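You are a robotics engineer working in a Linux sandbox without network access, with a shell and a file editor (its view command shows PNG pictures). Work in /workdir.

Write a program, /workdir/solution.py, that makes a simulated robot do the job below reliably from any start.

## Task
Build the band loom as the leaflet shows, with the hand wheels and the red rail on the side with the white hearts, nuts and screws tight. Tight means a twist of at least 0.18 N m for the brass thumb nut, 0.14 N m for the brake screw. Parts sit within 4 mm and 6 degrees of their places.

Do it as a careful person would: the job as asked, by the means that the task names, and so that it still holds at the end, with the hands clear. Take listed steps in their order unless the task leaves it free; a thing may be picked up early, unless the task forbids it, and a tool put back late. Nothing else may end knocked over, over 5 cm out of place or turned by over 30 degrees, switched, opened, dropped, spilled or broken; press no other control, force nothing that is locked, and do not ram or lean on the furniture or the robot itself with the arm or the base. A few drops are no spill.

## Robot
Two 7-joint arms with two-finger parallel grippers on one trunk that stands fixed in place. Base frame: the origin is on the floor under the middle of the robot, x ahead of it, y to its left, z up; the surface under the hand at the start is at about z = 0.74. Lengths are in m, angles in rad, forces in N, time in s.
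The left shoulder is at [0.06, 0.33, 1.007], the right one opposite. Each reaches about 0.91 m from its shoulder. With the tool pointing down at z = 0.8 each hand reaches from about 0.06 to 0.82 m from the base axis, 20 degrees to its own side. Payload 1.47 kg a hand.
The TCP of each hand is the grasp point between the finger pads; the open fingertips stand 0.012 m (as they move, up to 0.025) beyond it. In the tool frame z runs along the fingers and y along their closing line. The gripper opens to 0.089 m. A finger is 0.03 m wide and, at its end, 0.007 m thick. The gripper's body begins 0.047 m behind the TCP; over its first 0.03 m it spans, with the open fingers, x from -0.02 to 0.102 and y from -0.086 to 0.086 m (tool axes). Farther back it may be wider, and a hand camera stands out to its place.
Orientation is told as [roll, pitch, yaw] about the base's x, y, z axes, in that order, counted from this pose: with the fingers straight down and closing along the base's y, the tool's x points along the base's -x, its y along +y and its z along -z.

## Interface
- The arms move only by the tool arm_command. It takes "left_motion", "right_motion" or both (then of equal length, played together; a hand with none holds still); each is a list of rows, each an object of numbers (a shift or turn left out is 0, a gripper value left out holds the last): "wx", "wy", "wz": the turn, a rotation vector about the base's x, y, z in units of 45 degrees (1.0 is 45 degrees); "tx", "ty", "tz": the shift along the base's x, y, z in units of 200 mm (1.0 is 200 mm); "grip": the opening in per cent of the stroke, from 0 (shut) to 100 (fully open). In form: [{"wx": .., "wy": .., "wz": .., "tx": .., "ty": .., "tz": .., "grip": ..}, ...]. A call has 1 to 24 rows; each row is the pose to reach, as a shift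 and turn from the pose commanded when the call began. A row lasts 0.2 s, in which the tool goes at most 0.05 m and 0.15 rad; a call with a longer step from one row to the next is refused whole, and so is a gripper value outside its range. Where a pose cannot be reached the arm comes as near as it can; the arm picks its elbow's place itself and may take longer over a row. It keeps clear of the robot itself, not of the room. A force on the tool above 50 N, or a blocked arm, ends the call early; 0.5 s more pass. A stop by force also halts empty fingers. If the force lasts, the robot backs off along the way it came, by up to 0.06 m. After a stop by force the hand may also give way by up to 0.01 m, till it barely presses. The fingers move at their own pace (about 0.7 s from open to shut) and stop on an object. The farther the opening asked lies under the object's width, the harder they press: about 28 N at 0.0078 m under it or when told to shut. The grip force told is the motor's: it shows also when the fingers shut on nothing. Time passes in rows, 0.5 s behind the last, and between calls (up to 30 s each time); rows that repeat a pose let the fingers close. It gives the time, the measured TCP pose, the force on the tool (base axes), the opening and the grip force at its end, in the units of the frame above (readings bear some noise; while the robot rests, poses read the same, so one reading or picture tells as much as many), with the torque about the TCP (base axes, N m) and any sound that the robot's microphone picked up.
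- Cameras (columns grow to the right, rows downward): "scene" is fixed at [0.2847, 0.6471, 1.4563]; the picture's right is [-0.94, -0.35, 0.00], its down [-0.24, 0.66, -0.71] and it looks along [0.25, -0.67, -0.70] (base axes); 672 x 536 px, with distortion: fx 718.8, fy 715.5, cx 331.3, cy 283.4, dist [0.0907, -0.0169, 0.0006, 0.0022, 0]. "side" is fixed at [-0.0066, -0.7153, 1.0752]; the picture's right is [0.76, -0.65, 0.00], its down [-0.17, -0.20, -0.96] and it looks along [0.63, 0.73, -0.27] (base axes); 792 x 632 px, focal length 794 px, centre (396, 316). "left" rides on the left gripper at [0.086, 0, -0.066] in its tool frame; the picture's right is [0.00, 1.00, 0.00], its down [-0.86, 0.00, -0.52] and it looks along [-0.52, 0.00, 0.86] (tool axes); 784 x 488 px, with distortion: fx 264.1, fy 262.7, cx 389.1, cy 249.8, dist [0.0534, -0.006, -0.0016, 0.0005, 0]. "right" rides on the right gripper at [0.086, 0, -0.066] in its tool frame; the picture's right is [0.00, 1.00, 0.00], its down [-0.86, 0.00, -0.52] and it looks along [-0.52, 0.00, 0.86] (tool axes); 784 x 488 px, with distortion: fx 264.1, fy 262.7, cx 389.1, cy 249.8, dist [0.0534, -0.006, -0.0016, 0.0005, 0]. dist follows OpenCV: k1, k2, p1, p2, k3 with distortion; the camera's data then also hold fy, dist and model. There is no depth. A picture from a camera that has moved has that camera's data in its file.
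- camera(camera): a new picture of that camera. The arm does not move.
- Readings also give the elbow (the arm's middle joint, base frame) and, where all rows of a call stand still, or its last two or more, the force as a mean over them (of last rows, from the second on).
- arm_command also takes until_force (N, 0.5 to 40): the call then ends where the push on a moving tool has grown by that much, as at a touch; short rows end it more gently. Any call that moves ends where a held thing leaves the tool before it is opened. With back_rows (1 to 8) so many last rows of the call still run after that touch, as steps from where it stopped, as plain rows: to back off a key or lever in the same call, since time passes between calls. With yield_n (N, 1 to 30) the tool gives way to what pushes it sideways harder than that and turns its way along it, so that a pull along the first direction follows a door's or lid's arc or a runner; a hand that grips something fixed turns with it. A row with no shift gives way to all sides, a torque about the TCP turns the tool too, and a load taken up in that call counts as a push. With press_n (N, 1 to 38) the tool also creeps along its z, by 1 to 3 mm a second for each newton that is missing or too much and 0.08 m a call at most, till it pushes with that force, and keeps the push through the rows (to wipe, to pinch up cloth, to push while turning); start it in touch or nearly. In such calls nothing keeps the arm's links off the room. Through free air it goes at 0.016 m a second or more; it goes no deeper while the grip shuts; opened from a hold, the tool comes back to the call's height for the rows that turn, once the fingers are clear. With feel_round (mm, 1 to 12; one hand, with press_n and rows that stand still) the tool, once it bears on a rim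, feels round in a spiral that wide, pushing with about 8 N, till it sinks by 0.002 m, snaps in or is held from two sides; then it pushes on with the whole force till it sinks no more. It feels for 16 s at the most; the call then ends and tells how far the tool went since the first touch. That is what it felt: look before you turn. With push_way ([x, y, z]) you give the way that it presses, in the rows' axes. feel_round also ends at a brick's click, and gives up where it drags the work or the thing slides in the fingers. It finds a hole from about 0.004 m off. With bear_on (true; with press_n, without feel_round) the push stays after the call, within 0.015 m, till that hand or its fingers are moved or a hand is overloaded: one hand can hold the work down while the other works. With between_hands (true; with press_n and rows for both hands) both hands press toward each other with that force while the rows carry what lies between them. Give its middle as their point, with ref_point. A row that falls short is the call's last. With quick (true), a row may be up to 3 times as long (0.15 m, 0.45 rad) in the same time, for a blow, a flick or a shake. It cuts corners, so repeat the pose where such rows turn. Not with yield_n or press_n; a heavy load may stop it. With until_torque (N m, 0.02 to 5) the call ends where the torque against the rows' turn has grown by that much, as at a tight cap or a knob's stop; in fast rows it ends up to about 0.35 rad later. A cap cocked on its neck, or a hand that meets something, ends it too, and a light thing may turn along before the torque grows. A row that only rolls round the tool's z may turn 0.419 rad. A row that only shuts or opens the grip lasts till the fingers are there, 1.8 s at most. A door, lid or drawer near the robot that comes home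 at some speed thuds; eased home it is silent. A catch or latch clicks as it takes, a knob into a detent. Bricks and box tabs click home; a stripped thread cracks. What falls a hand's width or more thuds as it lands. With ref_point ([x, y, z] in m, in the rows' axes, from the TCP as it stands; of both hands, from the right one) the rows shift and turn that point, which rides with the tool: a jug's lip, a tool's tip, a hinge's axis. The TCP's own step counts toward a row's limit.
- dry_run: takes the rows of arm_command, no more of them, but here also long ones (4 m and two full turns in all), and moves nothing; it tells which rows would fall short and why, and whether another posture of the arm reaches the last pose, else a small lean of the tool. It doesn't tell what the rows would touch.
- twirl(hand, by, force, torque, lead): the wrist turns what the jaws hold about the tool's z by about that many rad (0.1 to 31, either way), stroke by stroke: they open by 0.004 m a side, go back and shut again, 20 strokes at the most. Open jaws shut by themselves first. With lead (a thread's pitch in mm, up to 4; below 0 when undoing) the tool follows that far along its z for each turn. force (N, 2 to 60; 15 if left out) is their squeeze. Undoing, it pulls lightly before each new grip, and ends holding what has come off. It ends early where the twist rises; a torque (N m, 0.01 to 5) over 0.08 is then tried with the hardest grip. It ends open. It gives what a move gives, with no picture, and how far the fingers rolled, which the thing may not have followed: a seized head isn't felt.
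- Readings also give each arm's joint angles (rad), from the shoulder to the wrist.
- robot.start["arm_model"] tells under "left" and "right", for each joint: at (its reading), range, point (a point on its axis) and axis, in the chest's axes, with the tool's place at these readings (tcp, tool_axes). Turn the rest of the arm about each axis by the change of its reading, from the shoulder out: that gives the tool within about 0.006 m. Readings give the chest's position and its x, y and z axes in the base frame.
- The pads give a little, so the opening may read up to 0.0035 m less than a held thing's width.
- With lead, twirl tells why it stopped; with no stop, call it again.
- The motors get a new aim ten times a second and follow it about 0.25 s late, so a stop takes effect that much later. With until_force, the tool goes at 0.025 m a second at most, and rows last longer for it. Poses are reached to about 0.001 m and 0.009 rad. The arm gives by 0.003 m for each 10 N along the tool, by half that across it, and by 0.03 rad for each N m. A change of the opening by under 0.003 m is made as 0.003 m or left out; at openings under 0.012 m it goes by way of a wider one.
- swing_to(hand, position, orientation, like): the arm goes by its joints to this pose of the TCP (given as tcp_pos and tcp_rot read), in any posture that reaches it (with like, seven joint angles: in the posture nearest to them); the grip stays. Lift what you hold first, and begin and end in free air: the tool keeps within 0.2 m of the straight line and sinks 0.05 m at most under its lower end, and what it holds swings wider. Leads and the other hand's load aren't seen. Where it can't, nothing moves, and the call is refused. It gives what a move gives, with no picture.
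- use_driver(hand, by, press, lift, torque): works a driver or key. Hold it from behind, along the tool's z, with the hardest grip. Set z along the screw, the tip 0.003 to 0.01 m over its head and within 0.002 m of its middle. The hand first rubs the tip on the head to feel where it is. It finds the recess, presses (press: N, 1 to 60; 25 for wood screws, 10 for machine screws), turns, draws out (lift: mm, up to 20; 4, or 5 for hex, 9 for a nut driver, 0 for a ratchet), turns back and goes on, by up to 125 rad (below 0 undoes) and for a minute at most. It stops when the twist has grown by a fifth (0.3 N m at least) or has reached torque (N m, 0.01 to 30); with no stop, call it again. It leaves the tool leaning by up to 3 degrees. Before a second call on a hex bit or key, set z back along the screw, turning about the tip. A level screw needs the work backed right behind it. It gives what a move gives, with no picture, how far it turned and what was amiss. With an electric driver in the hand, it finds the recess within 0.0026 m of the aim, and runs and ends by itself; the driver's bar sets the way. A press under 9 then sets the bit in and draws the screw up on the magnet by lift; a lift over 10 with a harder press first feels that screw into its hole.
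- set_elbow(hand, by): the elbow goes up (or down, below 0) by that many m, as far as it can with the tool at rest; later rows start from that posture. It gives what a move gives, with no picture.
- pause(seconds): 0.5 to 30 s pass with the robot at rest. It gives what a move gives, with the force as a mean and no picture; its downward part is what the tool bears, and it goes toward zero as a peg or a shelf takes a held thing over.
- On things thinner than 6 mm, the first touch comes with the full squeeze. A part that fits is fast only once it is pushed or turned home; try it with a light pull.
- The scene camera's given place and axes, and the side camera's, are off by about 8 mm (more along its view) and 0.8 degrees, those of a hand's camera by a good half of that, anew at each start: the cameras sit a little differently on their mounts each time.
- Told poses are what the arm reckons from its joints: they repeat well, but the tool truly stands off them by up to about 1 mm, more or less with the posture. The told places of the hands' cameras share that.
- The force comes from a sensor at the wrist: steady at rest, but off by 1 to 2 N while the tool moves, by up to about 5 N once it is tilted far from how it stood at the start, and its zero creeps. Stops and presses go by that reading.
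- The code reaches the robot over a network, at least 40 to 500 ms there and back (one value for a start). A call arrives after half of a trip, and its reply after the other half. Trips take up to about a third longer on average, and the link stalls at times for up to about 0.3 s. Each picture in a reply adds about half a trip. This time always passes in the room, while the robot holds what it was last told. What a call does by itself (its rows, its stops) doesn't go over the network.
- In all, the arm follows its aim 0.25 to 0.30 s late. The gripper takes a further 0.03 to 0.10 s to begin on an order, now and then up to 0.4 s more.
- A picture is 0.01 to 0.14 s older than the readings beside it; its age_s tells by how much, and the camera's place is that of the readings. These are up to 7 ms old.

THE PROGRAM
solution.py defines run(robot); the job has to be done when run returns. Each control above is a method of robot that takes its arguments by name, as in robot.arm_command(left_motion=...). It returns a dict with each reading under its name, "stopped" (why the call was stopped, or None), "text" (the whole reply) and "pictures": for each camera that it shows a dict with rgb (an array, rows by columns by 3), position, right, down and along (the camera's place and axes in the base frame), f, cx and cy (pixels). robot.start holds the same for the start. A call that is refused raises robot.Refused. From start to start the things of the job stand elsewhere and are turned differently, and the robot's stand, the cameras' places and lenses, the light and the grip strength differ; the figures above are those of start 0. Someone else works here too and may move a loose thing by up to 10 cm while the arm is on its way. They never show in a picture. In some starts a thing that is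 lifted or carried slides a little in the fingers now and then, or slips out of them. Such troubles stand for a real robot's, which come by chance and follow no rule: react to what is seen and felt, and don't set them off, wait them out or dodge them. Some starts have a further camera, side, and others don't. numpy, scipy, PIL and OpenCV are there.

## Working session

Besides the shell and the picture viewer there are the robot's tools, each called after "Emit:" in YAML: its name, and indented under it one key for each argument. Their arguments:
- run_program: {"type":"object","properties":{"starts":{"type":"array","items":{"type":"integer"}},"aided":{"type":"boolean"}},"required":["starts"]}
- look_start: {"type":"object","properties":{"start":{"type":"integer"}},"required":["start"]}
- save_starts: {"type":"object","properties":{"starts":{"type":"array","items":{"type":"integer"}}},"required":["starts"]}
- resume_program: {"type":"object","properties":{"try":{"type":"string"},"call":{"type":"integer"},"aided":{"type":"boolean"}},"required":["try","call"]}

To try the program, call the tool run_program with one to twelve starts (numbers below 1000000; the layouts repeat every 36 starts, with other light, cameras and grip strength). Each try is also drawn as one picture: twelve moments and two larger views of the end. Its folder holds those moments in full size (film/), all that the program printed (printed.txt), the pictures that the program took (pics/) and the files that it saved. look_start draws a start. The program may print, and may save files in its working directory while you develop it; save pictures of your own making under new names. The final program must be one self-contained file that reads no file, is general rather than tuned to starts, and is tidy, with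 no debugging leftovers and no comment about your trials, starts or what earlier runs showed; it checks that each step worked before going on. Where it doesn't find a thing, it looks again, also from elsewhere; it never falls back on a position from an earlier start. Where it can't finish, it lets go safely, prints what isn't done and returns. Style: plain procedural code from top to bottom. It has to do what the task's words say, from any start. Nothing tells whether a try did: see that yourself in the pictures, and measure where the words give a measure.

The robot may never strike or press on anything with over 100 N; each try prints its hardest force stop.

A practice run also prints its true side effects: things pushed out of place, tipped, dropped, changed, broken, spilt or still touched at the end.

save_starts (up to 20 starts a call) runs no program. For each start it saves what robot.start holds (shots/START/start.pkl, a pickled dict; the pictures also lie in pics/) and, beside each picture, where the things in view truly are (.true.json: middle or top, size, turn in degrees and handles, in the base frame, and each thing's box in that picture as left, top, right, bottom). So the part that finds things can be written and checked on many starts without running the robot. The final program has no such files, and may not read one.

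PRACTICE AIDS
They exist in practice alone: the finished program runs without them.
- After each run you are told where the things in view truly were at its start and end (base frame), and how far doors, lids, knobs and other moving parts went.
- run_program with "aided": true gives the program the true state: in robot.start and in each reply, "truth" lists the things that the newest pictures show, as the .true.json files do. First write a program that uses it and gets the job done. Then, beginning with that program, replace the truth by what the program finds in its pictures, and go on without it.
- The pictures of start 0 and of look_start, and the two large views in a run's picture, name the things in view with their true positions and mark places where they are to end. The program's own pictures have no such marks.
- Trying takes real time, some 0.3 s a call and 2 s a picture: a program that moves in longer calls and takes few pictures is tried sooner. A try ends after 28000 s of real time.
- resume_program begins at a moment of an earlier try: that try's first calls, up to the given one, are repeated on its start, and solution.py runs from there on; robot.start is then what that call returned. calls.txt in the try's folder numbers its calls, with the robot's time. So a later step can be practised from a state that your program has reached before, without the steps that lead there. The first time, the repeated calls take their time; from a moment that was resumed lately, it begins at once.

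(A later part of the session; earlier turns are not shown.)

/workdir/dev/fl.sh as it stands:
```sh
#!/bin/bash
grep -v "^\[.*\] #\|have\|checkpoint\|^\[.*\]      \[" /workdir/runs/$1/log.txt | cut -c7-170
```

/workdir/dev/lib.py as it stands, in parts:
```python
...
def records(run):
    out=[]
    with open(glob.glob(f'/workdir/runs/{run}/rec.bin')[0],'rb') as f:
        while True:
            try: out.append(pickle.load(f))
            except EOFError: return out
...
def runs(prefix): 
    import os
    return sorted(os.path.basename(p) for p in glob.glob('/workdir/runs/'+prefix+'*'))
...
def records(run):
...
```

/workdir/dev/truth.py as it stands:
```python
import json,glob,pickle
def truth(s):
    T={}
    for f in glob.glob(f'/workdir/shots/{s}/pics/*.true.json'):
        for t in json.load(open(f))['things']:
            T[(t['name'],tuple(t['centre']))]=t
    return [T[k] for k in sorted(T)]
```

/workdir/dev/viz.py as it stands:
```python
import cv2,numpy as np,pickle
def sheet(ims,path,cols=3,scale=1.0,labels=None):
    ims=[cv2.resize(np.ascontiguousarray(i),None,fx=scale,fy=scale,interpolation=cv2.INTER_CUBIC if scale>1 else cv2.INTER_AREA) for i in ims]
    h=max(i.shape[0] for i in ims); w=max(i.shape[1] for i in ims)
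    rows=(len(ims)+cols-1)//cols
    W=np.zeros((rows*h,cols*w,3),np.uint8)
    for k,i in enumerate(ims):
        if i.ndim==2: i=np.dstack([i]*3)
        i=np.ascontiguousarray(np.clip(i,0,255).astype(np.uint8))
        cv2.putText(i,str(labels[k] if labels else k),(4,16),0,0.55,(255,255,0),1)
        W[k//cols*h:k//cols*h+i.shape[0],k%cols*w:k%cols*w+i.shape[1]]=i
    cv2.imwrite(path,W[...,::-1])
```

```bash
cd /workdir; bash dev/fl.sh 018_start126 | grep -v "loom \[\|round " | cut -c1-140 | awk '$1+0<912' | grep -v "placed 0.[6-9]" | head -120; grep "have.*post" runs/018_start120/log.txt | cut -c7-; bash dev/fl.sh 018_start120 | grep -v "loom \[\|round " | cut -c1-140 | awk '$1+0<640 && $1+0>240'
```

```text
 158] PLAN notched post left 1.5 final
 193] pick notched post 0.8 [-0.1 -0.1  0.   0.1  0.1  4.3] [541.4, 326.0, 782.0] yaw 77.6 tilt 0.0
 205] in hand 0.58 [ 0.5 -0.8  0.   0.3] 0.38 [ 0.6 -0.8 -0.4  2.5] 
 217] left 0.2 aim, at [ 0.   0.  -0.3  0.1] push [-0.2 -0.7]
 220] PLAN notched post left 1.5 final
 226] pick notched post 0.74 [  0.1  -0.4  -0.    0.3   0.4 -15.8] [674.8, 350.7, 774.5] yaw 116.7 tilt 0.0
 241] in hand 0.58 [ 0.1 -0.4 -0.   0.3] 0.54 [ 1.2 -0.5 -2.   2.6] 
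 252] left 0.4 aim, at [0.  0.  0.1 0.2] push [0.4 0.4]
 255] PLAN notched post left 1.5 final
 261] pick notched post 0.8 [-0.3 -0.3  0.   0.3 -0.1 10.7] [608.3, 339.0, 782.0] yaw 57.5 tilt 0.0
 271] in hand 0.55 [-0.2 -0.9  0.   0.6] 0.38 [ 0.7 -0.8 -0.  24.8] 
 282] left -0.2 aim, at [ 0.   0.  -0.  -0.6] push [-0.4 -0.5]
 286] PLAN notched post left 1.5 final
 290] pick notched post 0.77 [ 0.2 -0.  -0.  -0.3  0.3 -7. ] [427.8, 411.3, 782.4] yaw 148.7 tilt 0.0
 302] in hand 0.58 [ 0.9 -0.4  0.   0.8] 0.41 [ 1.2 -0.4 -0.4 11.7] 
 309] left 15.1 aim, at [0.  0.  0.3 0.1] push [-0.7 -0.1]
 316] left 0.5 aim, at [-0.4 -0.  -0.2 -0.1] push [-0.2 -0.1]
 319] PLAN grooved post left 1.6 final
 325] pick grooved post 0.93 [ 0.1  0.   0.  -0.1 -0.1  0.4] [531.7, 397.5, 782.4] yaw -12.7 tilt 0.0
 338] in hand 0.73 [ 0.9 -1.  -0.  -0.7] 0.53 [ 0.7 -1.1  0.1 -6.1] 
 367] left 0.4 aim, at [ 0.   0.  -0.1  0.3] push [-0.1  0. ]
 370] PLAN grooved post left 5.0 stop
 379] pick grooved post 0.74 [-0.2  0.5 -0.   0.   0.1 -0. ] [669.1, 412.5, 756.3] yaw -8.5 tilt 90.0
 395] in hand 0.61 [-2.5 -0.1 -0.1  0. ] 0.56 [-0.5 -0.3 -1.4 11.5] 
 404] PLAN grooved post left 1.6 final
 409] pick grooved post 0.84 [-0.1 -0.1  0.   0.8 -0.4 14.9] [364.7, 240.3, 782.0] yaw -134.3 tilt 180.0
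 421] in hand 0.62 [-0.3 -1.   0.1 -0.1] 0.42 [-0.4 -1.  -0.  -9.9] 
 433] left 83.7 aim, at [ 0.   0.  -0.2  0.1] push [-0.   0.2]
 437] left 83.4 aim, at [ 0.6 -0.   0.5  0.5] push [-0.1 -0. ]
 440] left 83.9 aim, at [ 0.2 -0.4  0.6 -0.6] push [-0.6 -0.1]
 458] left 15.6 aim, at [-0.8 -0.2 -0.9  0.1] push [-0.2 -0.1]
 462] left 15.8 aim, at [-0.4 -0.4 -0.  -0.4] push [ 0.  -0.2]
 465] left 15.9 aim, at [-1.2 -0.6 -0.1 -0.8] push [-0.2  0.3]
 468] left 15.6 aim, at [-1.4 -0.4 -1.6 -0.5] push [0.1 0. ]
 472] left 15.8 aim, at [-0.2  0.4  0.1  0.2] push [-0.5  0.5]
 475] left 15.7 aim, at [-1.  -0.8 -1.2 -0.3] push [-0.3 -0. ]
 478] left 15.9 aim, at [-1.8  0.4 -1.6  0.6] push [0.3 0.5]
 482] left 15.8 aim, at [-1.  -1.2 -0.8 -1.1] push [-0.2  0.4]
 485] left 15.7 aim, at [-0.6  0.8  0.1  1. ] push [-0.4  0.2]
 488] left 16.0 aim, at [-2.4 -0.2 -1.5 -0.5] push [2.4 0.3]
 492] left 16.0 aim, at [ 0.8 -0.4  0.5  0. ] push [-2.8  1.2]
 495] left 15.8 aim, at [-0.8  0.8 -0.7  0.8] push [ 0.  -0.2]
 498] left 15.6 aim, at [-0.6 -0.2 -0.3 -0.1] push [-0.1  0.1]
 502] left 15.7 aim, at [-0.8  1.6 -0.8  0.9] push [-0.2 -3.4]
 505] left 15.7 aim, at [-0.8 -1.6 -0.5 -1.1] push [0.1 0.2]
 508] left 16.0 aim, at [-1.2 -1.6 -1.9 -1.4] push [0.7 2.7]
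 512] left 15.7 aim, at [-0.8 -0.2 -0.6 -0.2] push [-0.2 -0.3]
 515] left 15.6 aim, at [-2.2 -0.  -2.4  0. ] push [ 1.1 -0.6]
 518] left 15.6 aim, at [ 0.6 -1.  -0.  -0.4] push [-2.5  0.4]
 522] left 15.4 aim, at [-1.4  0.4 -1.4 -0.1] push [-0.1 -0. ]
 525] left 15.5 aim, at [-1.2 -1.2 -0.9 -1.4] push [-0.3 -0.2]
 529] left 15.7 aim, at [-2.4 -0.6 -2.2  0. ] push [ 0.8 -0.2]
 532] left 15.4 aim, at [-1.2  0.6 -0.6 -0.1] push [ 0.1 -0.3]
 535] left 17.3 aim, at [-1.4  1.2 -1.5  0.3] push [ 0.1 -2.9]
 539] left 15.5 aim, at [-2.4 -0.8 -2.2  0.6] push [ 1.  -0.1]
 542] left 15.7 aim, at [-2.8 -0.6 -2.4 -0.7] push [0.7 0.3]
 546] left 15.5 aim, at [-1.2 -1.  -1.4 -1.5] push [-0.4 -0.1]
 549] left 15.4 aim, at [-3.2 -0.4 -2.7  0.3] push [ 2.4 -0.4]
 552] left 15.6 aim, at [-0.2 -1.4 -0.7 -1. ] push [-2.5  1.1]
 556] left 15.6 aim, at [-1.8 -1.  -1.8 -1.4] push [0.1 0.1]
 559] left 15.4 aim, at [-1.4 -0.8 -1.  -1. ] push [-0.3  0.3]
 563] left 15.4 aim, at [-2.4 -1.  -2.2 -0.4] push [-0.   0.6]
 566] left 15.5 aim, at [-0.6  0.4 -0.5  0.5] push [-0.3 -0.1]
 571] in hand 0.67 [ 0.3  0.8  0.1 -0.3] 0.63 [-0.4  0.8  1.1 -8.4] 
 583] left 83.7 aim, at [ 0.   0.   0.3 -0.1] push [-0.1  0.3]
 601] left 15.5 aim, at [-0.4 -0.  -0.2  0.3] push [-0.1  0.3]
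 605] left 15.6 aim, at [-0.8 -0.2 -1.2 -0.5] push [ 0.3 -0. ]
 608] left 15.7 aim, at [-0.  -0.4  0.2 -0.1] push [0.2 0.2]
 612] left 15.6 aim, at [-1.   0.4 -1.5  0.7] push [-0.7 -0.7]
 615] left 15.7 aim, at [-0.4 -0.6 -0.2 -0.5] push [0.2 0.8]
 618] left 15.3 aim, at [-0.8  0.4 -0.9  0.9] push [ 0.2 -0.2]
 622] left 15.7 aim, at [0.8 0.4 0.3 1. ] push [-0.9 -0.3]
 625] left 16.2 aim, at [ 1.  -0.2  0.4 -0.5] push [-2.4  0.4]
 628] left 15.1 aim, at [-1.  -0.  -0.2  0.4] push [0. 0.]
 631] left 15.5 aim, at [-1.8 -0.2 -1.5 -0. ] push [0.7 0.5]
 635] left 16.2 aim, at [-0.8 -1.2 -1.5 -0.7] push [-0.7  1.1]
 638] left 15.5 aim, at [-2.4  0.  -1.7 -0.3] push [0.6 0.1]
 641] left 15.5 aim, at [-0.4  1.4 -0.4  1.1] push [-0.1 -1. ]
 645] left 15.4 aim, at [-0.6 -1.2 -0.4 -0.9] push [0.3 0.5]
 648] left 17.5 aim, at [-2.4  0.4 -2.1  0.8] push [ 2.7 -0.4]
 652] left 15.6 aim, at [-0.8 -0.  -1.1 -0.4] push [-0.4 -0.3]
 655] left 15.4 aim, at [-1.   1.6 -0.2  1.2] push [ 0.2 -0.8]
 658] left 15.3 aim, at [-1.2 -1.6 -0.9 -0.9] push [-0.3  1. ]
 662] left 15.4 aim, at [-0.8  0.2 -0.1  0.7] push [-0.3  0.3]
 665] left 15.5 aim, at [-1.2  1.6 -1.2  0.8] push [-0.2 -0.8]
 668] left 15.4 aim, at [-0.4  2.2 -0.1  1.8] push [ 0.2 -3. ]
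 671] left 15.2 aim, at [-1.4 -1.6 -0.7 -0.2] push [-0.1  1.5]
 674] left 15.8 aim, at [ 0.8  0.4 -0.1 -0.3] push [-4.1  0. ]
 678] left 15.8 aim, at [-1.8 -1.4 -0.8 -0.6] push [0. 2.]
 681] left 15.5 aim, at [-1.4  1.4 -1.9  0.9] push [-0.9 -2.7]
 684] left 15.3 aim, at [-2.4  0.  -2.3  0.9] push [-0.  -0.3]
 688] left 15.3 aim, at [-2.2 -0.  -2.5  0.8] push [-0.1  0.4]
 692] left 15.4 aim, at [-2.4 -0.2 -2.1  0.3] push [ 0.5 -0. ]
 695] left 15.1 aim, at [-1.   0.2 -0.4  0.5] push [-0.1 -0.1]
 698] left 15.1 aim, at [-2.4 -0.6 -2.  -0.6] push [ 0.2 -0. ]
 702] left 15.2 aim, at [-3.2  0.2 -2.5  1. ] push [ 2. -1.]
 705] left 15.2 aim, at [-1.2 -1.8 -1.4 -1.2] push [0.4 3. ]
 708] left 15.4 aim, at [-1.2  0.2 -1.4 -0.2] push [-0.6 -0.1]
 712] TROUBLE the grooved post did not go in
 727] in hand 0.72 [0.1 0.4 0.1 0.1] 0.51 [-0.8  0.4  0.6 -8.5] 
 734] in hand 0.65 [-0.1 -0.9  0.1 -0.4] 0.47 [ -1.1  -1.    1.6 -12.2] 
 743] PLAN grooved post right 1.6 final
 755] pick grooved post 0.84 [-0.4 -0.2 -0.   0.5  0.3 -0.8] [366.5, 239.9, 782.0] yaw 89.9 tilt 0.1
 768] in hand 0.82 [ 0.1  0.1 -0.1 -1. ] 0.64 [-0.1  0.1 -0.1 -8.9] 
 794] left 16.1 aim, at [ 0.   0.  -0.1  0.2] push [-0.  -0.1]
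 798] left 16.0 aim, at [ 0.6 -0.2  0.7 -0.3] push [-0.3  0.1]
 801] left 16.0 aim, at [-0.6 -0.2 -0.7 -0. ] push [0.  0.1]
 804] left 15.9 aim, at [0.6 0.6 0.7 0.5] push [-0.4  0.1]
 808] left 15.9 aim, at [-0.2 -0.6 -0.1 -0.5] push [-0.1  0. ]
 812] left 15.8 aim, at [-0.6  0.8 -0.6  0.6] push [-0.2  0.4]
 815] left 15.7 aim, at [-1.2 -0.6 -1.  -0.9] push [0. 0.]
 818] left 16.0 aim, at [ 1.4  0.   0.8 -0.6] push [-0.8 -0.1]
 822] left 16.1 aim, at [-1.4  0.2 -1.4  0.4] push [ 0.2 -0.2]
 825] left 15.9 aim, at [0.2 1.  0.1 1.1] push [-0.1 -0.7]
 828] left 15.6 aim, at [ 1.6  0.2  0.9 -0.3] push [-3.8  0.1]
 831] left 17.8 aim, at [-0.  -1.2  1.1 -0.9] push [-1.2 -0.1]
 835] left 15.8 aim, at [-1.8 -0.4 -1.4 -0.9] push [ 2.7 -0.6]
 838] left 16.0 aim, at [-0.2 -1.2 -0.8 -0.9] push [0.2 0.8]
 842] left 15.9 aim, at [ 0.  -1.4  0.4 -1. ] push [0.  2.3]
 845] left 15.8 aim, at [ 0.2  0.4  0.3 -0. ] push [-0.2 -0.3]
 178]   have notched post [450.4, 323.6, 781.8] yaw -0.0 tilt 0.0 0.77
 178]   have notched post [634.6, 344.8, 781.5] yaw 173.9 tilt 0.0 0.75
 178]   have notched post [693.6, 52.5, 774.0] yaw 80.0 tilt 0.0 0.71
 178]   have notched post [768.8, 6.9, 748.4] yaw 3.1 tilt 90.0 0.62
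 178]   have grooved post [473.3, 385.6, 781.9] yaw 95.9 tilt 0.0 0.82
 178]   have grooved post [711.3, 279.6, 771.4] yaw 142.3 tilt 64.7 0.56
 241] pick notched post 0.84 [ -0.5  -0.2  -0.   -0.2   0.2 -15.1] [634.1, 344.7, 781.5] yaw 173.1 tilt 0.0
 252] in hand 0.67 [-0.3  0.5 -0.   0.2] 0.66 [-0.1  0.5 -6.8 -5.2] 
 259] left 6.9 aim, at [0.  0.  0.1 0.1] push [-0.3 -0.2]
 262] left 6.9 aim, at [-0.6 -0.2 -0.2 -0.5] push [ 0.9 -0. ]
 265] left 6.9 aim, at [ 0.8 -0.  -0.2  0.1] push [-0.4 -0.2]
 267] left 7.1 aim, at [ 0.8 -0.2  0.5 -0.3] push [-2.4 -0.3]
 270] left 6.8 aim, at [-1.   0.2 -0.1  0.5] push [-0.6  0. ]
 273] left 6.8 aim, at [-1.2  0.  -0.8 -0.1] push [2.6 0.5]
 276] left 6.7 aim, at [-0.4  1.2 -1.7  0.6] push [ 0.4 -0.1]
 278] placed 0.79 [-0.3  0.2 -0.   0.1 -0.  12.4]
 278] TROUBLE the notched post needs a second look
 315] found again notched post [441.0, -79.1, 789.7] yaw 90.1 tilt 0.0 0.64 True seated
 315] PLAN notched post left 1.6 final
 324] pick notched post 0.83 [-0.4  0.1 -0.  -0.2  0.1  5.6] [693.2, 52.6, 774.0] yaw 80.4 tilt 0.0
 333] in hand 0.75 [1.5 0.3 0.  0.6] 0.56 [ 0.6  0.3 -3.4 -6.8] 
 342] left -0.5 aim, at [ 0.   0.   0.2 -0.5] push [-0.1  0.3]
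 344] placed 0.81 [-0.   0.3 -0.  -0.1 -0.   0.2]
 344] TROUBLE no way to grip the notched post was found
 388] found again notched post [413.6, 468.3, 755.2] yaw -170.5 tilt 90.0 0.43 False loose
 388] PLAN notched post left 4.8 stop
 400] pick notched post 0.66 [ 0.8 -1.3  0.   0.   0.  38.1] [414.4, 467.0, 755.2] yaw -18.0 tilt 90.0
 407] TROUBLE the notched post was not gripped as planned
 458] found again notched post [413.8, 464.2, 756.3] yaw -92.2 tilt 90.0 0.44 True loose
 458] PLAN notched post left 5.0 stop
 465] pick notched post 0.63 [  0.6   0.9   0.   -0.1  -0.  -32.2] [414.4, 465.1, 756.3] yaw 110.6 tilt 90.0
 472] TROUBLE the notched post was not gripped as planned
 574] found again notched post [715.0, 394.9, 774.8] yaw 126.1 tilt 0.0 0.72 False loose
 574] PLAN notched post left 1.5 final
 593] pick notched post 0.79 [ 0.6 -0.4 -0.  -0.2  0.2 -4.8] [715.6, 394.4, 774.8] yaw 125.8 tilt 0.0
 603] in hand 0.60 [-0.   0.4 -0.2 -0.2] 0.47 [ 0.9  0.4 -1.5 -0.3] 
 613] left 0.7 aim, at [ 0.   0.  -0.4 -0.2] push [0.4 0.2]
 615] placed 0.8 [-0.3 -0.  -0.   0.   0.  -3.3]
 615] PLAN grooved post left 1.7 final
 618] pick grooved post 0.9 [-0.4 -0.3 -0.  -0.6 -0.1  0.8] [472.9, 385.3, 781.9] yaw 96.0 tilt 0.0
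 633] in hand 0.81 [-1.2 -0.2  0.  -0.1] 0.61 [-1.1 -0.3 -0.1 -0.9] 
```

```bash
cd /workdir; bash dev/fl.sh 018_start126 | grep -v "round " | cut -c1-140 | awk '$1+0<912 && $1+0>840'; bash dev/fl.sh 018_start126 | grep "loom" | awk '$1+0<912 && $1+0>320'; grep "picture" runs/018_start126/log.txt | awk '$3+0>400 && $3+0<915 || $2+0>400 && $2+0<915' | cut -c7- | head -20; grep "picture" runs/018_start120/log.txt | awk '$3+0>380 && $3+0<410' | cut -c7-; python3 - <<'E'
import sys; sys.path.insert(0,'/workdir/dev')
from lib import *
for run in runs('018')+runs('016'):
    R=records(run)
    last=[r for r in R if r['truth'] and sum('grooved' in t['name'] for t in r['truth'])==2][-1]
    print(run,[(t['centre'][2],t.get('tilt'),t.get('yaw')) for t in last['truth'] if 'grooved' in t['name']])
E
```

```text
 842] left 15.9 aim, at [ 0.  -1.4  0.4 -1. ] push [0.  2.3]
 845] left 15.8 aim, at [ 0.2  0.4  0.3 -0. ] push [-0.2 -0.3]
 848] left 15.8 aim, at [-0.2  1.4  0.1  0.8] push [-0.4 -1.1]
 852] left 15.9 aim, at [0.2 1.8 0.1 1.8] push [-1.  -2.7]
 855] left 15.6 aim, at [-0.8  1.2 -0.7  1.6] push [-0.2 -0.6]
 859] left 15.9 aim, at [-0.6 -0.2  0.2 -0. ] push [0.  0.5]
 862] left 15.8 aim, at [-0.8  0.  -0.6  0.1] push [0.  1.1]
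 865] left 15.8 aim, at [1.  0.8 0.1 0.1] push [-0.7  0.5]
 868] left 15.7 aim, at [1.  0.8 0.1 0.5] push [-3.3 -0.1]
 872] left 15.8 aim, at [-1.   1.   0.6  1.3] push [-0.7 -0.4]
 875] left 15.7 aim, at [-1.4 -0.2 -1.5  0.3] push [0.2 0.1]
 879] left 16.0 aim, at [-1.   1.  -0.5  1. ] push [-0.2 -0.3]
 882] left 15.6 aim, at [-2.2 -0.  -1.5 -0.1] push [0.6 0.4]
 886] left 15.7 aim, at [-1.6  1.2 -1.7  1.5] push [ 3.  -1.3]
 889] left 15.6 aim, at [-0.4 -0.8 -0.9  0.2] push [-1.4  2. ]
 893] left 15.8 aim, at [-1.   1.2 -0.2  1. ] push [-0.3 -0.1]
 896] left 15.7 aim, at [-1.2  1.  -1.2  1.8] push [-0.2 -0.2]
 900] left 15.6 aim, at [-2.   0.6 -1.8 -0.2] push [ 0.2 -0.3]
 907] left -0.3 aim, at [-1.2  1.  -0.9  0.9] push [0.1 0.1]
 910] loom [0.78 0.8 ] [-0.9 -0.7  4.8]
 910] placed 0.81 [ 0.1 -0.  -0.   0.1  0.1  1.4]
 910] PLAN warp beam right 1.5 final
 338] loom [0.88 0.85] [0.  0.4 1.3]
 370] loom [0.88 0.85] [-0.   0.  -0.4]
 421] loom [0.88 0.85] [0.2 0.1 0.5]
 571] loom [0.85 0.81] [-1.2 -0.1 -3.8]
 727] loom [0.71 0.69] [-1.7  1.1 -3. ]
 768] loom [0.84 0.81] [ 0.5 -0.3  1.5]
 910] loom [0.78 0.8 ] [-0.9 -0.7  4.8]
 149] #51 picture 21 left
 154] #53 picture 22 left
 158] #55 picture 23 left
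 193] #57 picture 24 left
 205] #63 picture 25 left
 220] #70 picture 26 left
 226] #72 picture 27 left
 241] #79 picture 28 left
 255] #86 picture 29 left
 261] #88 picture 30 left
 271] #94 picture 31 left
 286] #101 picture 32 left
 290] #103 picture 33 left
 302] #109 picture 34 left
 404] #151 picture 41 left
 409] #153 picture 42 left
 421] #159 picture 43 left
 571] #239 picture 44 left
 713] #315 picture 45 left
 718] #317 picture 46 left
018_start113 [(0.782, 0, -2.0), (0.782, 0, 127.0)]
018_start114 [(0.79, 0, -90.0), (0.79, 180, -90.0)]
018_start117 [(0.79, 0, -91.0), (0.79, 0, 89.0)]
018_start120 [(0.79, 0, -90.0), (0.79, 0, 90.0)]
018_start124 [(0.79, 0, -90.0), (0.79, 0, 90.0)]
018_start125 [(0.79, 0, -90.0), (0.79, 0, 90.0)]
018_start126 [(0.79, 0, -90.0), (0.79, 180, -90.0)]
018_start127 [(0.79, 0, 90.0), (0.79, 0, -90.0)]
018_start129 [(0.79, 0, 90.0), (0.79, 0, -90.0)]
018_start131 [(0.79, 0, -90.0), (0.79, 0, 90.0)]
018_start138 [(0.782, 0, 144.0), (0.782, 0, 57.0)]
016_start72 [(0.79, 0, 90.0), (0.79, 0, -90.0)]
016_start73 [(0.79, 0, -90.0), (0.79, 0, 90.0)]
016_start75 [(0.79, 0, -90.0), (0.79, 0, 90.0)]
016_start77 [(0.79, 0, -90.0), (0.79, 0, 90.0)]
```

```bash
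cd /workdir; wc -l src/*.py; ls runs | tail -30; cat src/a_head.py
```

```text
  155 src/a_head.py
  178 src/b_model.py
  227 src/c_arm.py
  177 src/d_see.py
  301 src/e_find.py
  140 src/f_survey.py
  156 src/g_plan.py
  392 src/h_handle.py
  105 src/i_task.py
 1831 total
012_start37
012_start38
012_start39
012_start41
012_start45
012_start48
012_start52
012_start55
012_start57
012_start66
013_start0
014_start72
014_start73
015_start0
016_start72
016_start73
016_start75
016_start77
017_start72
018_start113
018_start114
018_start117
018_start120
018_start124
018_start125
018_start126
018_start127
018_start129
018_start131
018_start138
"""Builds the band loom of the leaflet with two arms and their hand cameras.

Every thing is a small solid model.  The models are found in the pictures by their colours and edges,
and the same models serve to plan grips and paths that touch nothing.  Poses are 4 x 4 matrices.
"""
import itertools

import cv2
import numpy as np
from scipy.spatial.transform import Rotation

MM = 0.001
X, Y, Z = np.eye(3)
HANDS = ("left", "right")
TABLE_Z, MAT_Z, BASE_Z, CRUISE_Z = 0.740, 0.748, 0.772, 0.822
FULL_GAP, PLAY, APPROACH, HOVER, SLACK = 0.089, 0.014, 0.055, 0.012, 0.008
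PITCH, THREAD = 0.001, 0.006
SURE, LIKELY = 0.55, 0.42
TOOL_AT_ZERO = np.diag([-1.0, 1.0, -1.0])
CAMERA_AT = np.array([0.0865, 0.0, -0.0657])
CAMERA_AXES = np.array([[0.0, -0.8559, -0.5171], [1.0, 0.0, 0.0], [0.0, -0.5171, 0.8559]])

# Solids in mm: boxes (x0, x1, y0, y1, z0, z1) and drums along z (radius, z0, z1, x, y).
# Marks on their faces: rings (radius, z, x, y) and pits (x0, x1, y0, y1, z).
# rests: the thing's own directions that may point up as it lies.  flip: a half turn about this axis changes nothing.
RAIL_BOXES = [(-128, 128, -9, 9, -3, 9), (-115.7, -104.3, -9, 9, -9, -3), (104.3, 115.7, -9, 9, -9, -3)]
RAIL_RINGS = [(3.7, 9, 0, 0), (3.7, -3, 0, 0)]
BEAM_DRUMS = [(19.8, -90.5, -82, 0, 0), (6, -82, 79, 0, 0), (15, -56, 56, 0, 0)]
SHAPES = {
    "base": dict(
        colour="blue", rests=[Z], flip=Z, bevel=0.1, boxes=[(-90, 90, -150, 150, -24, 0)],
        drums=[(3, 0, 90, -68, 0), (3, 0, 90, 68, 0)],
        pits=[(x - 9.4, x + 9.4, y - 16.4, y + 16.4, 0) for x in (-68, 68) for y in (-110, 110)]
        + [(x - 18.4, x + 18.4, -16.4, 16.4, 0) for x in (-59, 59)]),
    "mat": dict(colour="green", rests=[Z], flip=Z, boxes=[(-180, 180, -425, 425, -8, 0)]),
    "leaflet": dict(colour="white", rests=[0.866 * Z - 0.5 * X], boxes=[(-1, 1, -210.5, 210.5, -12, 290)]),
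    "cradle": dict(colour="wood", rests=[Z], flip=Z, boxes=[(x - 9, x + 9, *rest) for x in (-68, 68) for rest in (
        (-16, 16, -18, -2), (-16, -6.3, -2, 17.7), (6.3, 16, -2, 17.7))]),
    "heddle stand": dict(colour="wood", rests=[Z], flip=Z, boxes=[(-14, 14, -58, 58, -9, 10)]),
    "screw block": dict(colour="wood", rests=[Z], flip=Z, boxes=[(-50, 50, -15, 15, -12, 12)],
                        rings=[(3.8, 12, -30, 0), (3.8, 12, 30, 0)]),
    "notched post": dict(colour="wood", rests=[Z, -Z, X, Y], flip=Z, boxes=[
        (-16, 16, -9, 9, -34, 14), (-16, -6.6, -9, 9, 14, 34), (6.6, 16, -9, 9, 14, 34)]),
    "grooved post": dict(colour="wood", rests=[Z, X, Y, -Y], flip=Y, rings=[(4, -34, 0, 9), (4, 34, 0, 9)], boxes=[
        (-16, 16, -10, 18, -34, 34), (-16, -3.7, -18, -10, -34, 34), (3.7, 16, -18, -10, -34, 34)]),
    "warp beam": dict(colour="striped", rests=[X], drums=BEAM_DRUMS + [(20, -44, 44, 0, 0)],
                      rings=[(20, z, 0, 0) for z in range(-28, 29, 8)]),
    "cloth beam": dict(colour="cream", rests=[X], drums=BEAM_DRUMS + [(15.4, -44, 44, 0, 0)]),
    "red rail": dict(colour="red", rests=[Z, -Z, Y], flip=Z, boxes=RAIL_BOXES,
                     rings=RAIL_RINGS + [(2.8, z, x, 0) for x in (-110, 110) for z in (-9, 9)]),
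    "blue rail": dict(colour="blue", rests=[Z, -Z, Y], flip=Z, boxes=RAIL_BOXES, rings=RAIL_RINGS),
    "washer": dict(colour="brown", rests=[Z, X], flip=X, bevel=0.35, drums=[(12, -4, 4, 0, 0)],
                   rings=[(3.7, -4, 0, 0), (3.7, 4, 0, 0)]),
    "nut": dict(colour="brass", rests=[Z, -Z, X], bevel=0.35, drums=[(13, -3, 7, 0, 0), (7, -7, -3, 0, 0)],
                rings=[(3.5, -7, 0, 0), (3.5, 7, 0, 0)]),
    "screw": dict(colour="grey", rests=[X, -Z, 0.914 * X + 0.407 * Z], shank=range(-14, 3, 2),
                  bevel=0.5, drums=[(13, 6, 16, 0, 0), (3, -16, 6, 0, 0)]),
    "heddle": dict(colour="orange", rests=[Z, X], flip=Z,
                   boxes=[(-2.8, 2.8, -48, 48, -45, 29), (-5.8, 5.8, -33, 33, 29, 44.5)]),
}

# Grips in mm: the closing axis, the width there, the points to grip and how far the fingertips may reach past them.
POST_POINTS = [(0, 0, -21), (0, 0, 0), (0, 0, 21)]
RAIL_GRIPS = [(Y, 18, [(0, 0, 3), (-45, 0, 3), (45, 0, 3)], (8, 3.5, 0, -4)), (Z, 12, [(0, 0, 3)], (6, 0, -4))]
GRIPS = {
    "notched post": [(Y, 18, POST_POINTS, (11, 3, -5)), (X, 32, POST_POINTS, (11, 3, -5))],
    "grooved post": [(X, 32, POST_POINTS, (11, 3)), (Y, 36, POST_POINTS, (11, 3))],
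    "warp beam": [(Y, 40, [(0, 0, -8)], (12, 7))],
    "cloth beam": [(Y, 30.8, [(0, 0, -8)], (12, 7))],
    "red rail": RAIL_GRIPS,
    "blue rail": RAIL_GRIPS,
    "washer": [(Y, 24, [(0, 0, 0)], (8, 2, 0.5, -1.5, -3.5)), (Z, 8, [(0, 0, 0)], (6, 0))],
    "nut": [(Y, 26, [(0, 0, 2)], (6, 3.5, 1.5, -1, -3)), (Z, 14, [(0, 0, 0)], (7, 0))],
    "screw": [(Y, 26, [(0, 0, 11)], (8, 5, 3, 1.5, 0)), (Z, 11.8, [(0, 0, 11)], (6, 0, -5.5, -8)),
              (Y, 6, [(0, 0, -2), (0, 0, -8), (0, 0, -13)], (5, 2))],
    "heddle": [(X, 11.6, [(0, 0, 37)], (6,)), (Y, 66, [(0, 0, 37)], (6, 2, -2, -7))],
}

HOLDERS = {"warp beam": "cradle", "cloth beam": "cradle", "heddle": "heddle stand"}

# Ranges of hue in degrees, and of saturation and brightness as shares of the most.
COLOURS = {
    "blue": [(190, 245, 0.2, 1, 0.08, 1)], "green": [(95, 180, 0.12, 1, 0.08, 1)], "red": [(-25, 16, 0.3, 1, 0.12, 1)],
    "wood": [(18, 62, 0.15, 0.85, 0.15, 1)], "orange": [(14, 45, 0.35, 1, 0.12, 1)], "brown": [(0, 33, 0.15, 0.9, 0.12, 1)],
    "cream": [(15, 75, 0.03, 0.75, 0.2, 1)], "white": [(0, 360, 0, 0.3, 0.4, 1)], "striped": [(180, 430, 0, 1, 0.15, 1)],
    "brass": [(30, 85, 0.18, 1, 0.12, 1), (0, 360, 0, 0.25, 0.85, 1)],
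    "grey": [(0, 360, 0, 0.19, 0, 0.7), (180, 440, 0, 0.28, 0, 0.6), (0, 360, 0, 0.5, 0, 0.14)],
    "steel": [(0, 360, 0, 0.19, 0, 1), (180, 440, 0, 0.28, 0, 0.6), (0, 360, 0, 0.5, 0, 0.14)],
}

S = {}


class Trouble(Exception):
    """A step did not go as planned."""


class Blocked(Trouble):
    """The hand can't get to a pose."""


# ---------------------------------------------------------------- poses

def turn(axis, degrees):
    """Rotation matrices about an axis, for one angle or many."""
    return Rotation.from_rotvec(np.multiply.outer(np.radians(degrees), axis)).as_matrix()


def rotvec(R):
    return Rotation.from_matrix(R).as_rotvec()


def pose(p=(0, 0, 0), R=np.eye(3)):
    p, R = np.asarray(p, float), np.asarray(R, float)
    T = np.zeros(np.broadcast_shapes(p.shape[:-1], R.shape[:-2]) + (4, 4))
    T[..., :3, :3], T[..., :3, 3], T[..., 3, 3] = R, p, 1
    return T


def inverse(T):
    R = np.swapaxes(T[..., :3, :3], -1, -2)
    return pose(-np.einsum("...ij,...j->...i", R, T[..., :3, 3]), R)


def shifted(T, shift):
    return pose(T[..., :3, 3] + shift, T[..., :3, :3])


def nudged(T, step):
    """The pose shifted by step[:3] and turned about its own origin by step[3:], in base axes."""
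    return pose(T[:3, 3] + step[:3], Rotation.from_rotvec(step[3:]).as_matrix() @ T[:3, :3])


def step_between(A, B):
    return np.r_[B[:3, 3] - A[:3, 3], rotvec(B[:3, :3] @ A[:3, :3].T)]


def apply(T, points):
    return np.asarray(points) @ T[:3, :3].T + T[:3, 3]


def length(v):
    return np.sqrt(np.einsum("...i,...i", v, v))


def unit(v):
    return v / np.maximum(length(v), 1e-9)[..., None]


def turn_onto(a, b):
    """The shortest turn that takes one direction to another."""
    axis = np.cross(a, b)
    if length(axis) < 1e-6:
        axis = np.cross(a, np.eye(3)[np.argmin(np.abs(a))])
    return turn(unit(axis), np.degrees(np.arccos(np.clip(unit(a) @ unit(b), -1, 1))))
```

```bash
cd /workdir; cat src/c_arm.py
```

```text
# ---------------------------------------------------------------- the arms

def arm_poses(hand, joints):
    """Tool poses, joint places and joint axes for rows of joint angles."""
    arm = S["arms"][hand]
    R, t = np.tile(np.eye(3), (len(joints), 1, 1)), np.tile(S["chest"], (len(joints), 1))
    places, axes = [], []
    for axis, point, angle in zip(unit(np.array(arm["axis"])), np.array(arm["point"]), (joints - arm["at"]).T):
        places.append(R @ point + t)
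        axes.append(R @ axis)
        K = np.cross(np.eye(3), axis)
        R = R @ (np.eye(3) + np.sin(angle)[:, None, None] * K + (1 - np.cos(angle))[:, None, None] * K @ K)
        t = places[-1] - R @ point
    return pose(R @ arm["tcp"] + t, R @ np.array(arm["tool_axes"]).T), np.stack(places, 1), np.stack(axes, 1)


def shoulder(hand):
    return S["chest"] + S["arms"][hand]["point"][0]


def solve_arm(hand, T):
    """Elbow-up joint angles that come nearest to each tool pose, and by how much they miss it."""
    sense = np.sign(S["arms"][hand]["axis"][0][2])
    wrist = T[:, :3, 3] - 0.15 * T[:, :3, 2] - shoulder(hand)
    bearing = np.arctan2(wrist[:, 1], wrist[:, 0])
    joints = np.tile([0, 0.2, 0, 1.8, 0, 1.2, 0], (len(T), 1))
    joints[:, 0] = sense * bearing
    joints[:, 6] = sense * (bearing - np.arctan2(-T[:, 0, 1], T[:, 1, 1]) + np.pi)
    low, high = np.array([[-2.8, -1.2, 0, 0.64, -1.9, 0.25, -9], [2.8, 1.6, 0, 3.0, 1.9, 2.8, 9]])
    for _ in range(14):
        now, places, axes = arm_poses(hand, joints)
        error = np.c_[T[:, :3, 3] - now[:, :3, 3], 0.15 * np.cross(now[:, :3, :3], T[:, :3, :3], axis=1).sum(2)]
        J = np.concatenate([np.cross(axes, now[:, None, :3, 3] - places), 0.3 * axes], 2)
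        pull = (J @ error[..., None])[..., 0]
        J[((joints <= low) & (pull <= 0)) | ((joints >= high) & (pull >= 0))] = 0
        step = (J @ np.linalg.solve(np.swapaxes(J, 1, 2) @ J + 2e-4 * np.eye(6), error[..., None]))[..., 0]
        joints = np.clip(joints + step / np.maximum(np.abs(step).max(1, keepdims=True) / 0.5, 1), low, high)
    joints[:, 6] = (joints[:, 6] + np.pi) % (2 * np.pi) - np.pi
    return joints, length(error) + (np.einsum("nij,nij->n", now[:, :3, :3], T[:, :3, :3]) < 2)


def in_reach(hand, T):
    """Joint angles for tool poses, and which of them are reached with room to spare at the wrist."""
    joints, miss = solve_arm(hand, T)
    return joints, (miss < 1 * MM) & (np.abs(joints[:, 6]) < 2.75)


def forearm_boxes(hand, joints):
    places = arm_poses(hand, joints)[1]
    along = places[:, 4] - places[:, 3]
    side = unit(np.cross(Z, along) + 1e-6)
    frames = pose(places[:, 3] + along / 2, np.stack([unit(along), side, np.cross(unit(along), side)], 2))
    return frames, np.c_[length(along) / 2 + 0.06, np.tile([0.085, 0.065], (len(joints), 1))]


def obstacles(without=()):
    """The boxes of the robot's columns and of all things, the lost ones where they were last."""
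    skipped = list(without) + list(S["held"].values())
    placed = [(t["kind"], t.get("last") if t["pose"] is None else t["pose"]) for t in S["things"]
              if t["kind"] != "mat" and not any(t is other for other in skipped)]
    parts = [placed_boxes(S["models"][kind], T) for kind, T in placed if T is not None]
    parts += [placed_boxes(solid([(-75, 75, -75, 75, -270, 70)]), pose(shoulder(hand))) for hand in HANDS]
    return np.concatenate([p[0] for p in parts]), np.concatenate([p[1] for p in parts])


def floors():
    parts = [placed_boxes(solid([(-2000, 2000, -2000, 2000, -200, 0)]), pose(TABLE_Z * Z))]
    parts += [placed_boxes(S["models"]["mat"], t["pose"]) for t in every("mat")]
    return np.concatenate([p[0] for p in parts]), np.concatenate([p[1] for p in parts])


def hand_room(T, gap, around, far=0.03):
    """The least free room of the hand at tool poses; the fingers may come closer to things than its body."""
    boxes = placed_boxes(hand_model(gap), T)
    spare = np.where(np.arange(boxes[0].shape[-3]) < 4, 0, 3 * MM)
    to_floor = gaps(boxes, floors(), 0.008) - 2 * spare
    return np.minimum(gaps(boxes, around, far) - spare, np.where(to_floor > 1 * MM, 1, to_floor - 1 * MM)).min(-1)


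def every(kind):
    return [t for t in S["things"] if t["kind"] == kind and t["pose"] is not None]


def joint_state(hand):
    """The told tool pose, and how it shifts and turns with each joint."""
    reading = S["reading"]
    T = pose(reading[hand + "_tcp_pos"], Rotation.from_euler("xyz", reading[hand + "_tcp_rot"]).as_matrix() @ TOOL_AT_ZERO)
    _, places, axes = arm_poses(hand, np.array([reading[hand + "_joint angles"]]))
    return T, np.c_[np.cross(axes[0], T[:3, 3] - places[0]), axes[0]].T


def tool_pose(hand):
    told, levers = joint_state(hand)
    return nudged(told, levers @ S["zero"][hand])


def finger_gap(hand):
    return S["reading"][hand + "_finger_gap"]


def contact_force(hand):
    return np.array(S["reading"][hand + "_contact_force"])


def command(control, **arguments):
    """Calls one of the robot's controls and keeps its readings."""
    reply = getattr(S["robot"], control)(**arguments)
    if "left_tcp_pos" in reply:
        S["reading"] = reply
    return reply


def rows_from(start, poses):
    steps = [step_between(start, T) / np.repeat([0.2, np.pi / 4], 3) for T in poses]
    return [dict(zip(("tx", "ty", "tz", "wx", "wy", "wz"), map(float, step))) for step in steps]


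def move(hand, goals, gap=None, pace=1.0, rest=0, **options):
    """Moves in straight lines through the goals; tells why the move was stopped, if it was."""
    path, last = [], tool_pose(hand)
    for goal in np.reshape(goals, (-1, 4, 4)):
        step = step_between(last, goal)
        n = int(max(length(step[:3]) / 0.046, length(step[3:]) / 0.14) / pace) + 1
        path += [nudged(last, step * (k + 1) / n) for k in range(n)]
        last = goal
    path += [last] * rest
    for first in range(0, len(path), 20):
        start, some = tool_pose(hand), path[first:first + 20]
        if first:
            some.insert(0, path[first - 1])
        rows = rows_from(start, some)
        if gap is not None:
            rows = [dict(row, grip=float(np.clip(100 * gap / FULL_GAP, 0, 100))) for row in rows]
        stopped = command("arm_command", **{hand + "_motion": rows}, **options)["stopped"]
        held, miss = S["held"][hand], step_between(some[-1], tool_pose(hand))
        if held and finger_gap(hand) < max(held["width"] - 5 * MM, held["width"] / 2):
            S["held"][hand], held["last"] = None, tool_pose(hand) @ held["in_hand"]
            held["last"][2, 3] = ground_under(held["last"][:3, 3]) + lowest(S["models"][held["kind"]], held["last"][:3, :3])
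            raise Trouble(f"the {held['kind']} slipped out of the fingers")
        if stopped or length(miss[:3]) > 6 * MM or length(miss[3:]) > 0.04:
            return stopped or "fell short"
    return None


def grip(hand, gap):
    move(hand, tool_pose(hand), gap=gap)


def natural_joints(hand):
    """The arm's joint angles with the elbow up, at the pose it has."""
    joints = solve_arm(hand, tool_pose(hand)[None])[0][0]
    joints[6] += 2 * np.pi * np.round((S["reading"][hand + "_joint angles"][6] - joints[6]) / (2 * np.pi))
    return joints


def swing(hand, T):
    """Goes to a pose in free air and takes up the elbow-up posture there."""
    command("swing_to", hand=hand, position=T[:3, 3].tolist(), like=solve_arm(hand, T[None])[0][0].tolist(),
            orientation=Rotation.from_matrix(T[:3, :3] @ TOOL_AT_ZERO).as_euler("xyz").tolist())


def free_path(hand, goal, gap):
    """The lowest free path to the goal: up, across by the joints, and down."""
    start, held = tool_pose(hand), S["held"][hand]
    around = obstacles()
    first, last = natural_joints(hand), solve_arm(hand, goal[None])[0][0]
    best, under = (-1, None), 0.03
    if held:
        ends = np.array([start, goal]) @ held["in_hand"]
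        under = max(under, *([start[2, 3], goal[2, 3]] - ends[:, 2, 3] + lowest(S["models"][held["kind"]], ends[:, :3, :3])))
    heights = CRUISE_Z + under + np.array([0, 0.03, 0.06, 0.09, 0.12, 0.16, 0.2, 0.26])
    for height in [0] * int(length(goal[:2, 3] - start[:2, 3]) < 0.04) + list(heights):
        raised = np.array([shifted(T, Z * max(height - T[2, 3], 0)) for T in (start, goal)])
        knots = [first, *solve_arm(hand, raised)[0], last]
        knots[1][6] += 2 * np.pi * np.round((first[6] - knots[1][6]) / (2 * np.pi))
        knots[2][6] += 2 * np.pi * np.round((last[6] - knots[2][6]) / (2 * np.pi))
        legs = [a + (b - a) * np.linspace(0, 1, int(np.abs(b - a).max() / 0.025) + 2)[1:, None]
                for a, b in zip(knots, knots[1:])]
        joints = np.vstack(legs)
        path = arm_poses(hand, joints)[0]
        room = np.minimum(hand_room(path, gap, around), gaps(forearm_boxes(hand, joints), around))
        room = np.minimum(room, gaps(placed_boxes(hand_model(gap), path), floors()).min(1))
        if held:
            boxes = placed_boxes(S["models"][held["kind"]], path @ held["in_hand"])
            room = np.minimum(room, np.minimum(gaps(boxes, around), gaps(boxes, floors())).min(1))
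        from_ends = np.minimum(length(path[:, :2, 3] - start[:2, 3]), length(path[:, :2, 3] - goal[:2, 3]))
        need = np.clip(min(room[0], room[-1]) - 2 * MM + from_ends / 3, -1, 0.018)
        if (room - need).min() > best[0]:
            best = ((room - need).min(), path)
        if best[0] >= 0:
            break
    if best[0] < -8 * MM:
        raise Blocked("no free path")
    kept = [start]
    for T, following in zip(best[1], best[1][1:]):
        step = step_between(kept[-1], following)
        bend = unit(T[:3, 3] - kept[-1][:3, 3]) @ unit(following[:3, 3] - T[:3, 3])
        if length(step[:3]) > 0.045 or length(step[3:]) > 0.135 or (bend < 0.8 and length(step[:3]) > 0.015):
            kept.append(T)
    return np.array(kept[1:] + [goal])


def park_pose(hand):
    side = np.sign(shoulder(hand)[1])
    return pose((0.33, side * 0.52, 1.06), turn(Z, 180 + side * 35) @ TOOL_AT_ZERO)


def travel(hand, goal, gap=None, rest=1):
    """Takes the hand to a pose through free air, with the other hand out of the way."""
    for other in HANDS:
        if other != hand and length(tool_pose(other)[:3, 3] - park_pose(other)[:3, 3]) > 0.02:
            cross(other, park_pose(other), None, 0)
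    cross(hand, goal, gap, rest)


def cross(hand, goal, gap, rest):
    for _ in range(2):
        sag = arm_poses(hand, natural_joints(hand)[None])[1][0, 3, 2] - S["reading"][hand + "_elbow"][2]
        if sag > 0.04:
            command("set_elbow", hand=hand, by=float(sag))
        path = free_path(hand, goal, max(finger_gap(hand), gap or 0))
        stopped = move(hand, path, gap=gap, rest=rest)
        if stopped != "fell short":
            break
    if stopped:
        raise (Blocked if stopped == "fell short" else Trouble)(f"the {hand} hand was stopped on its way: {stopped}")
```

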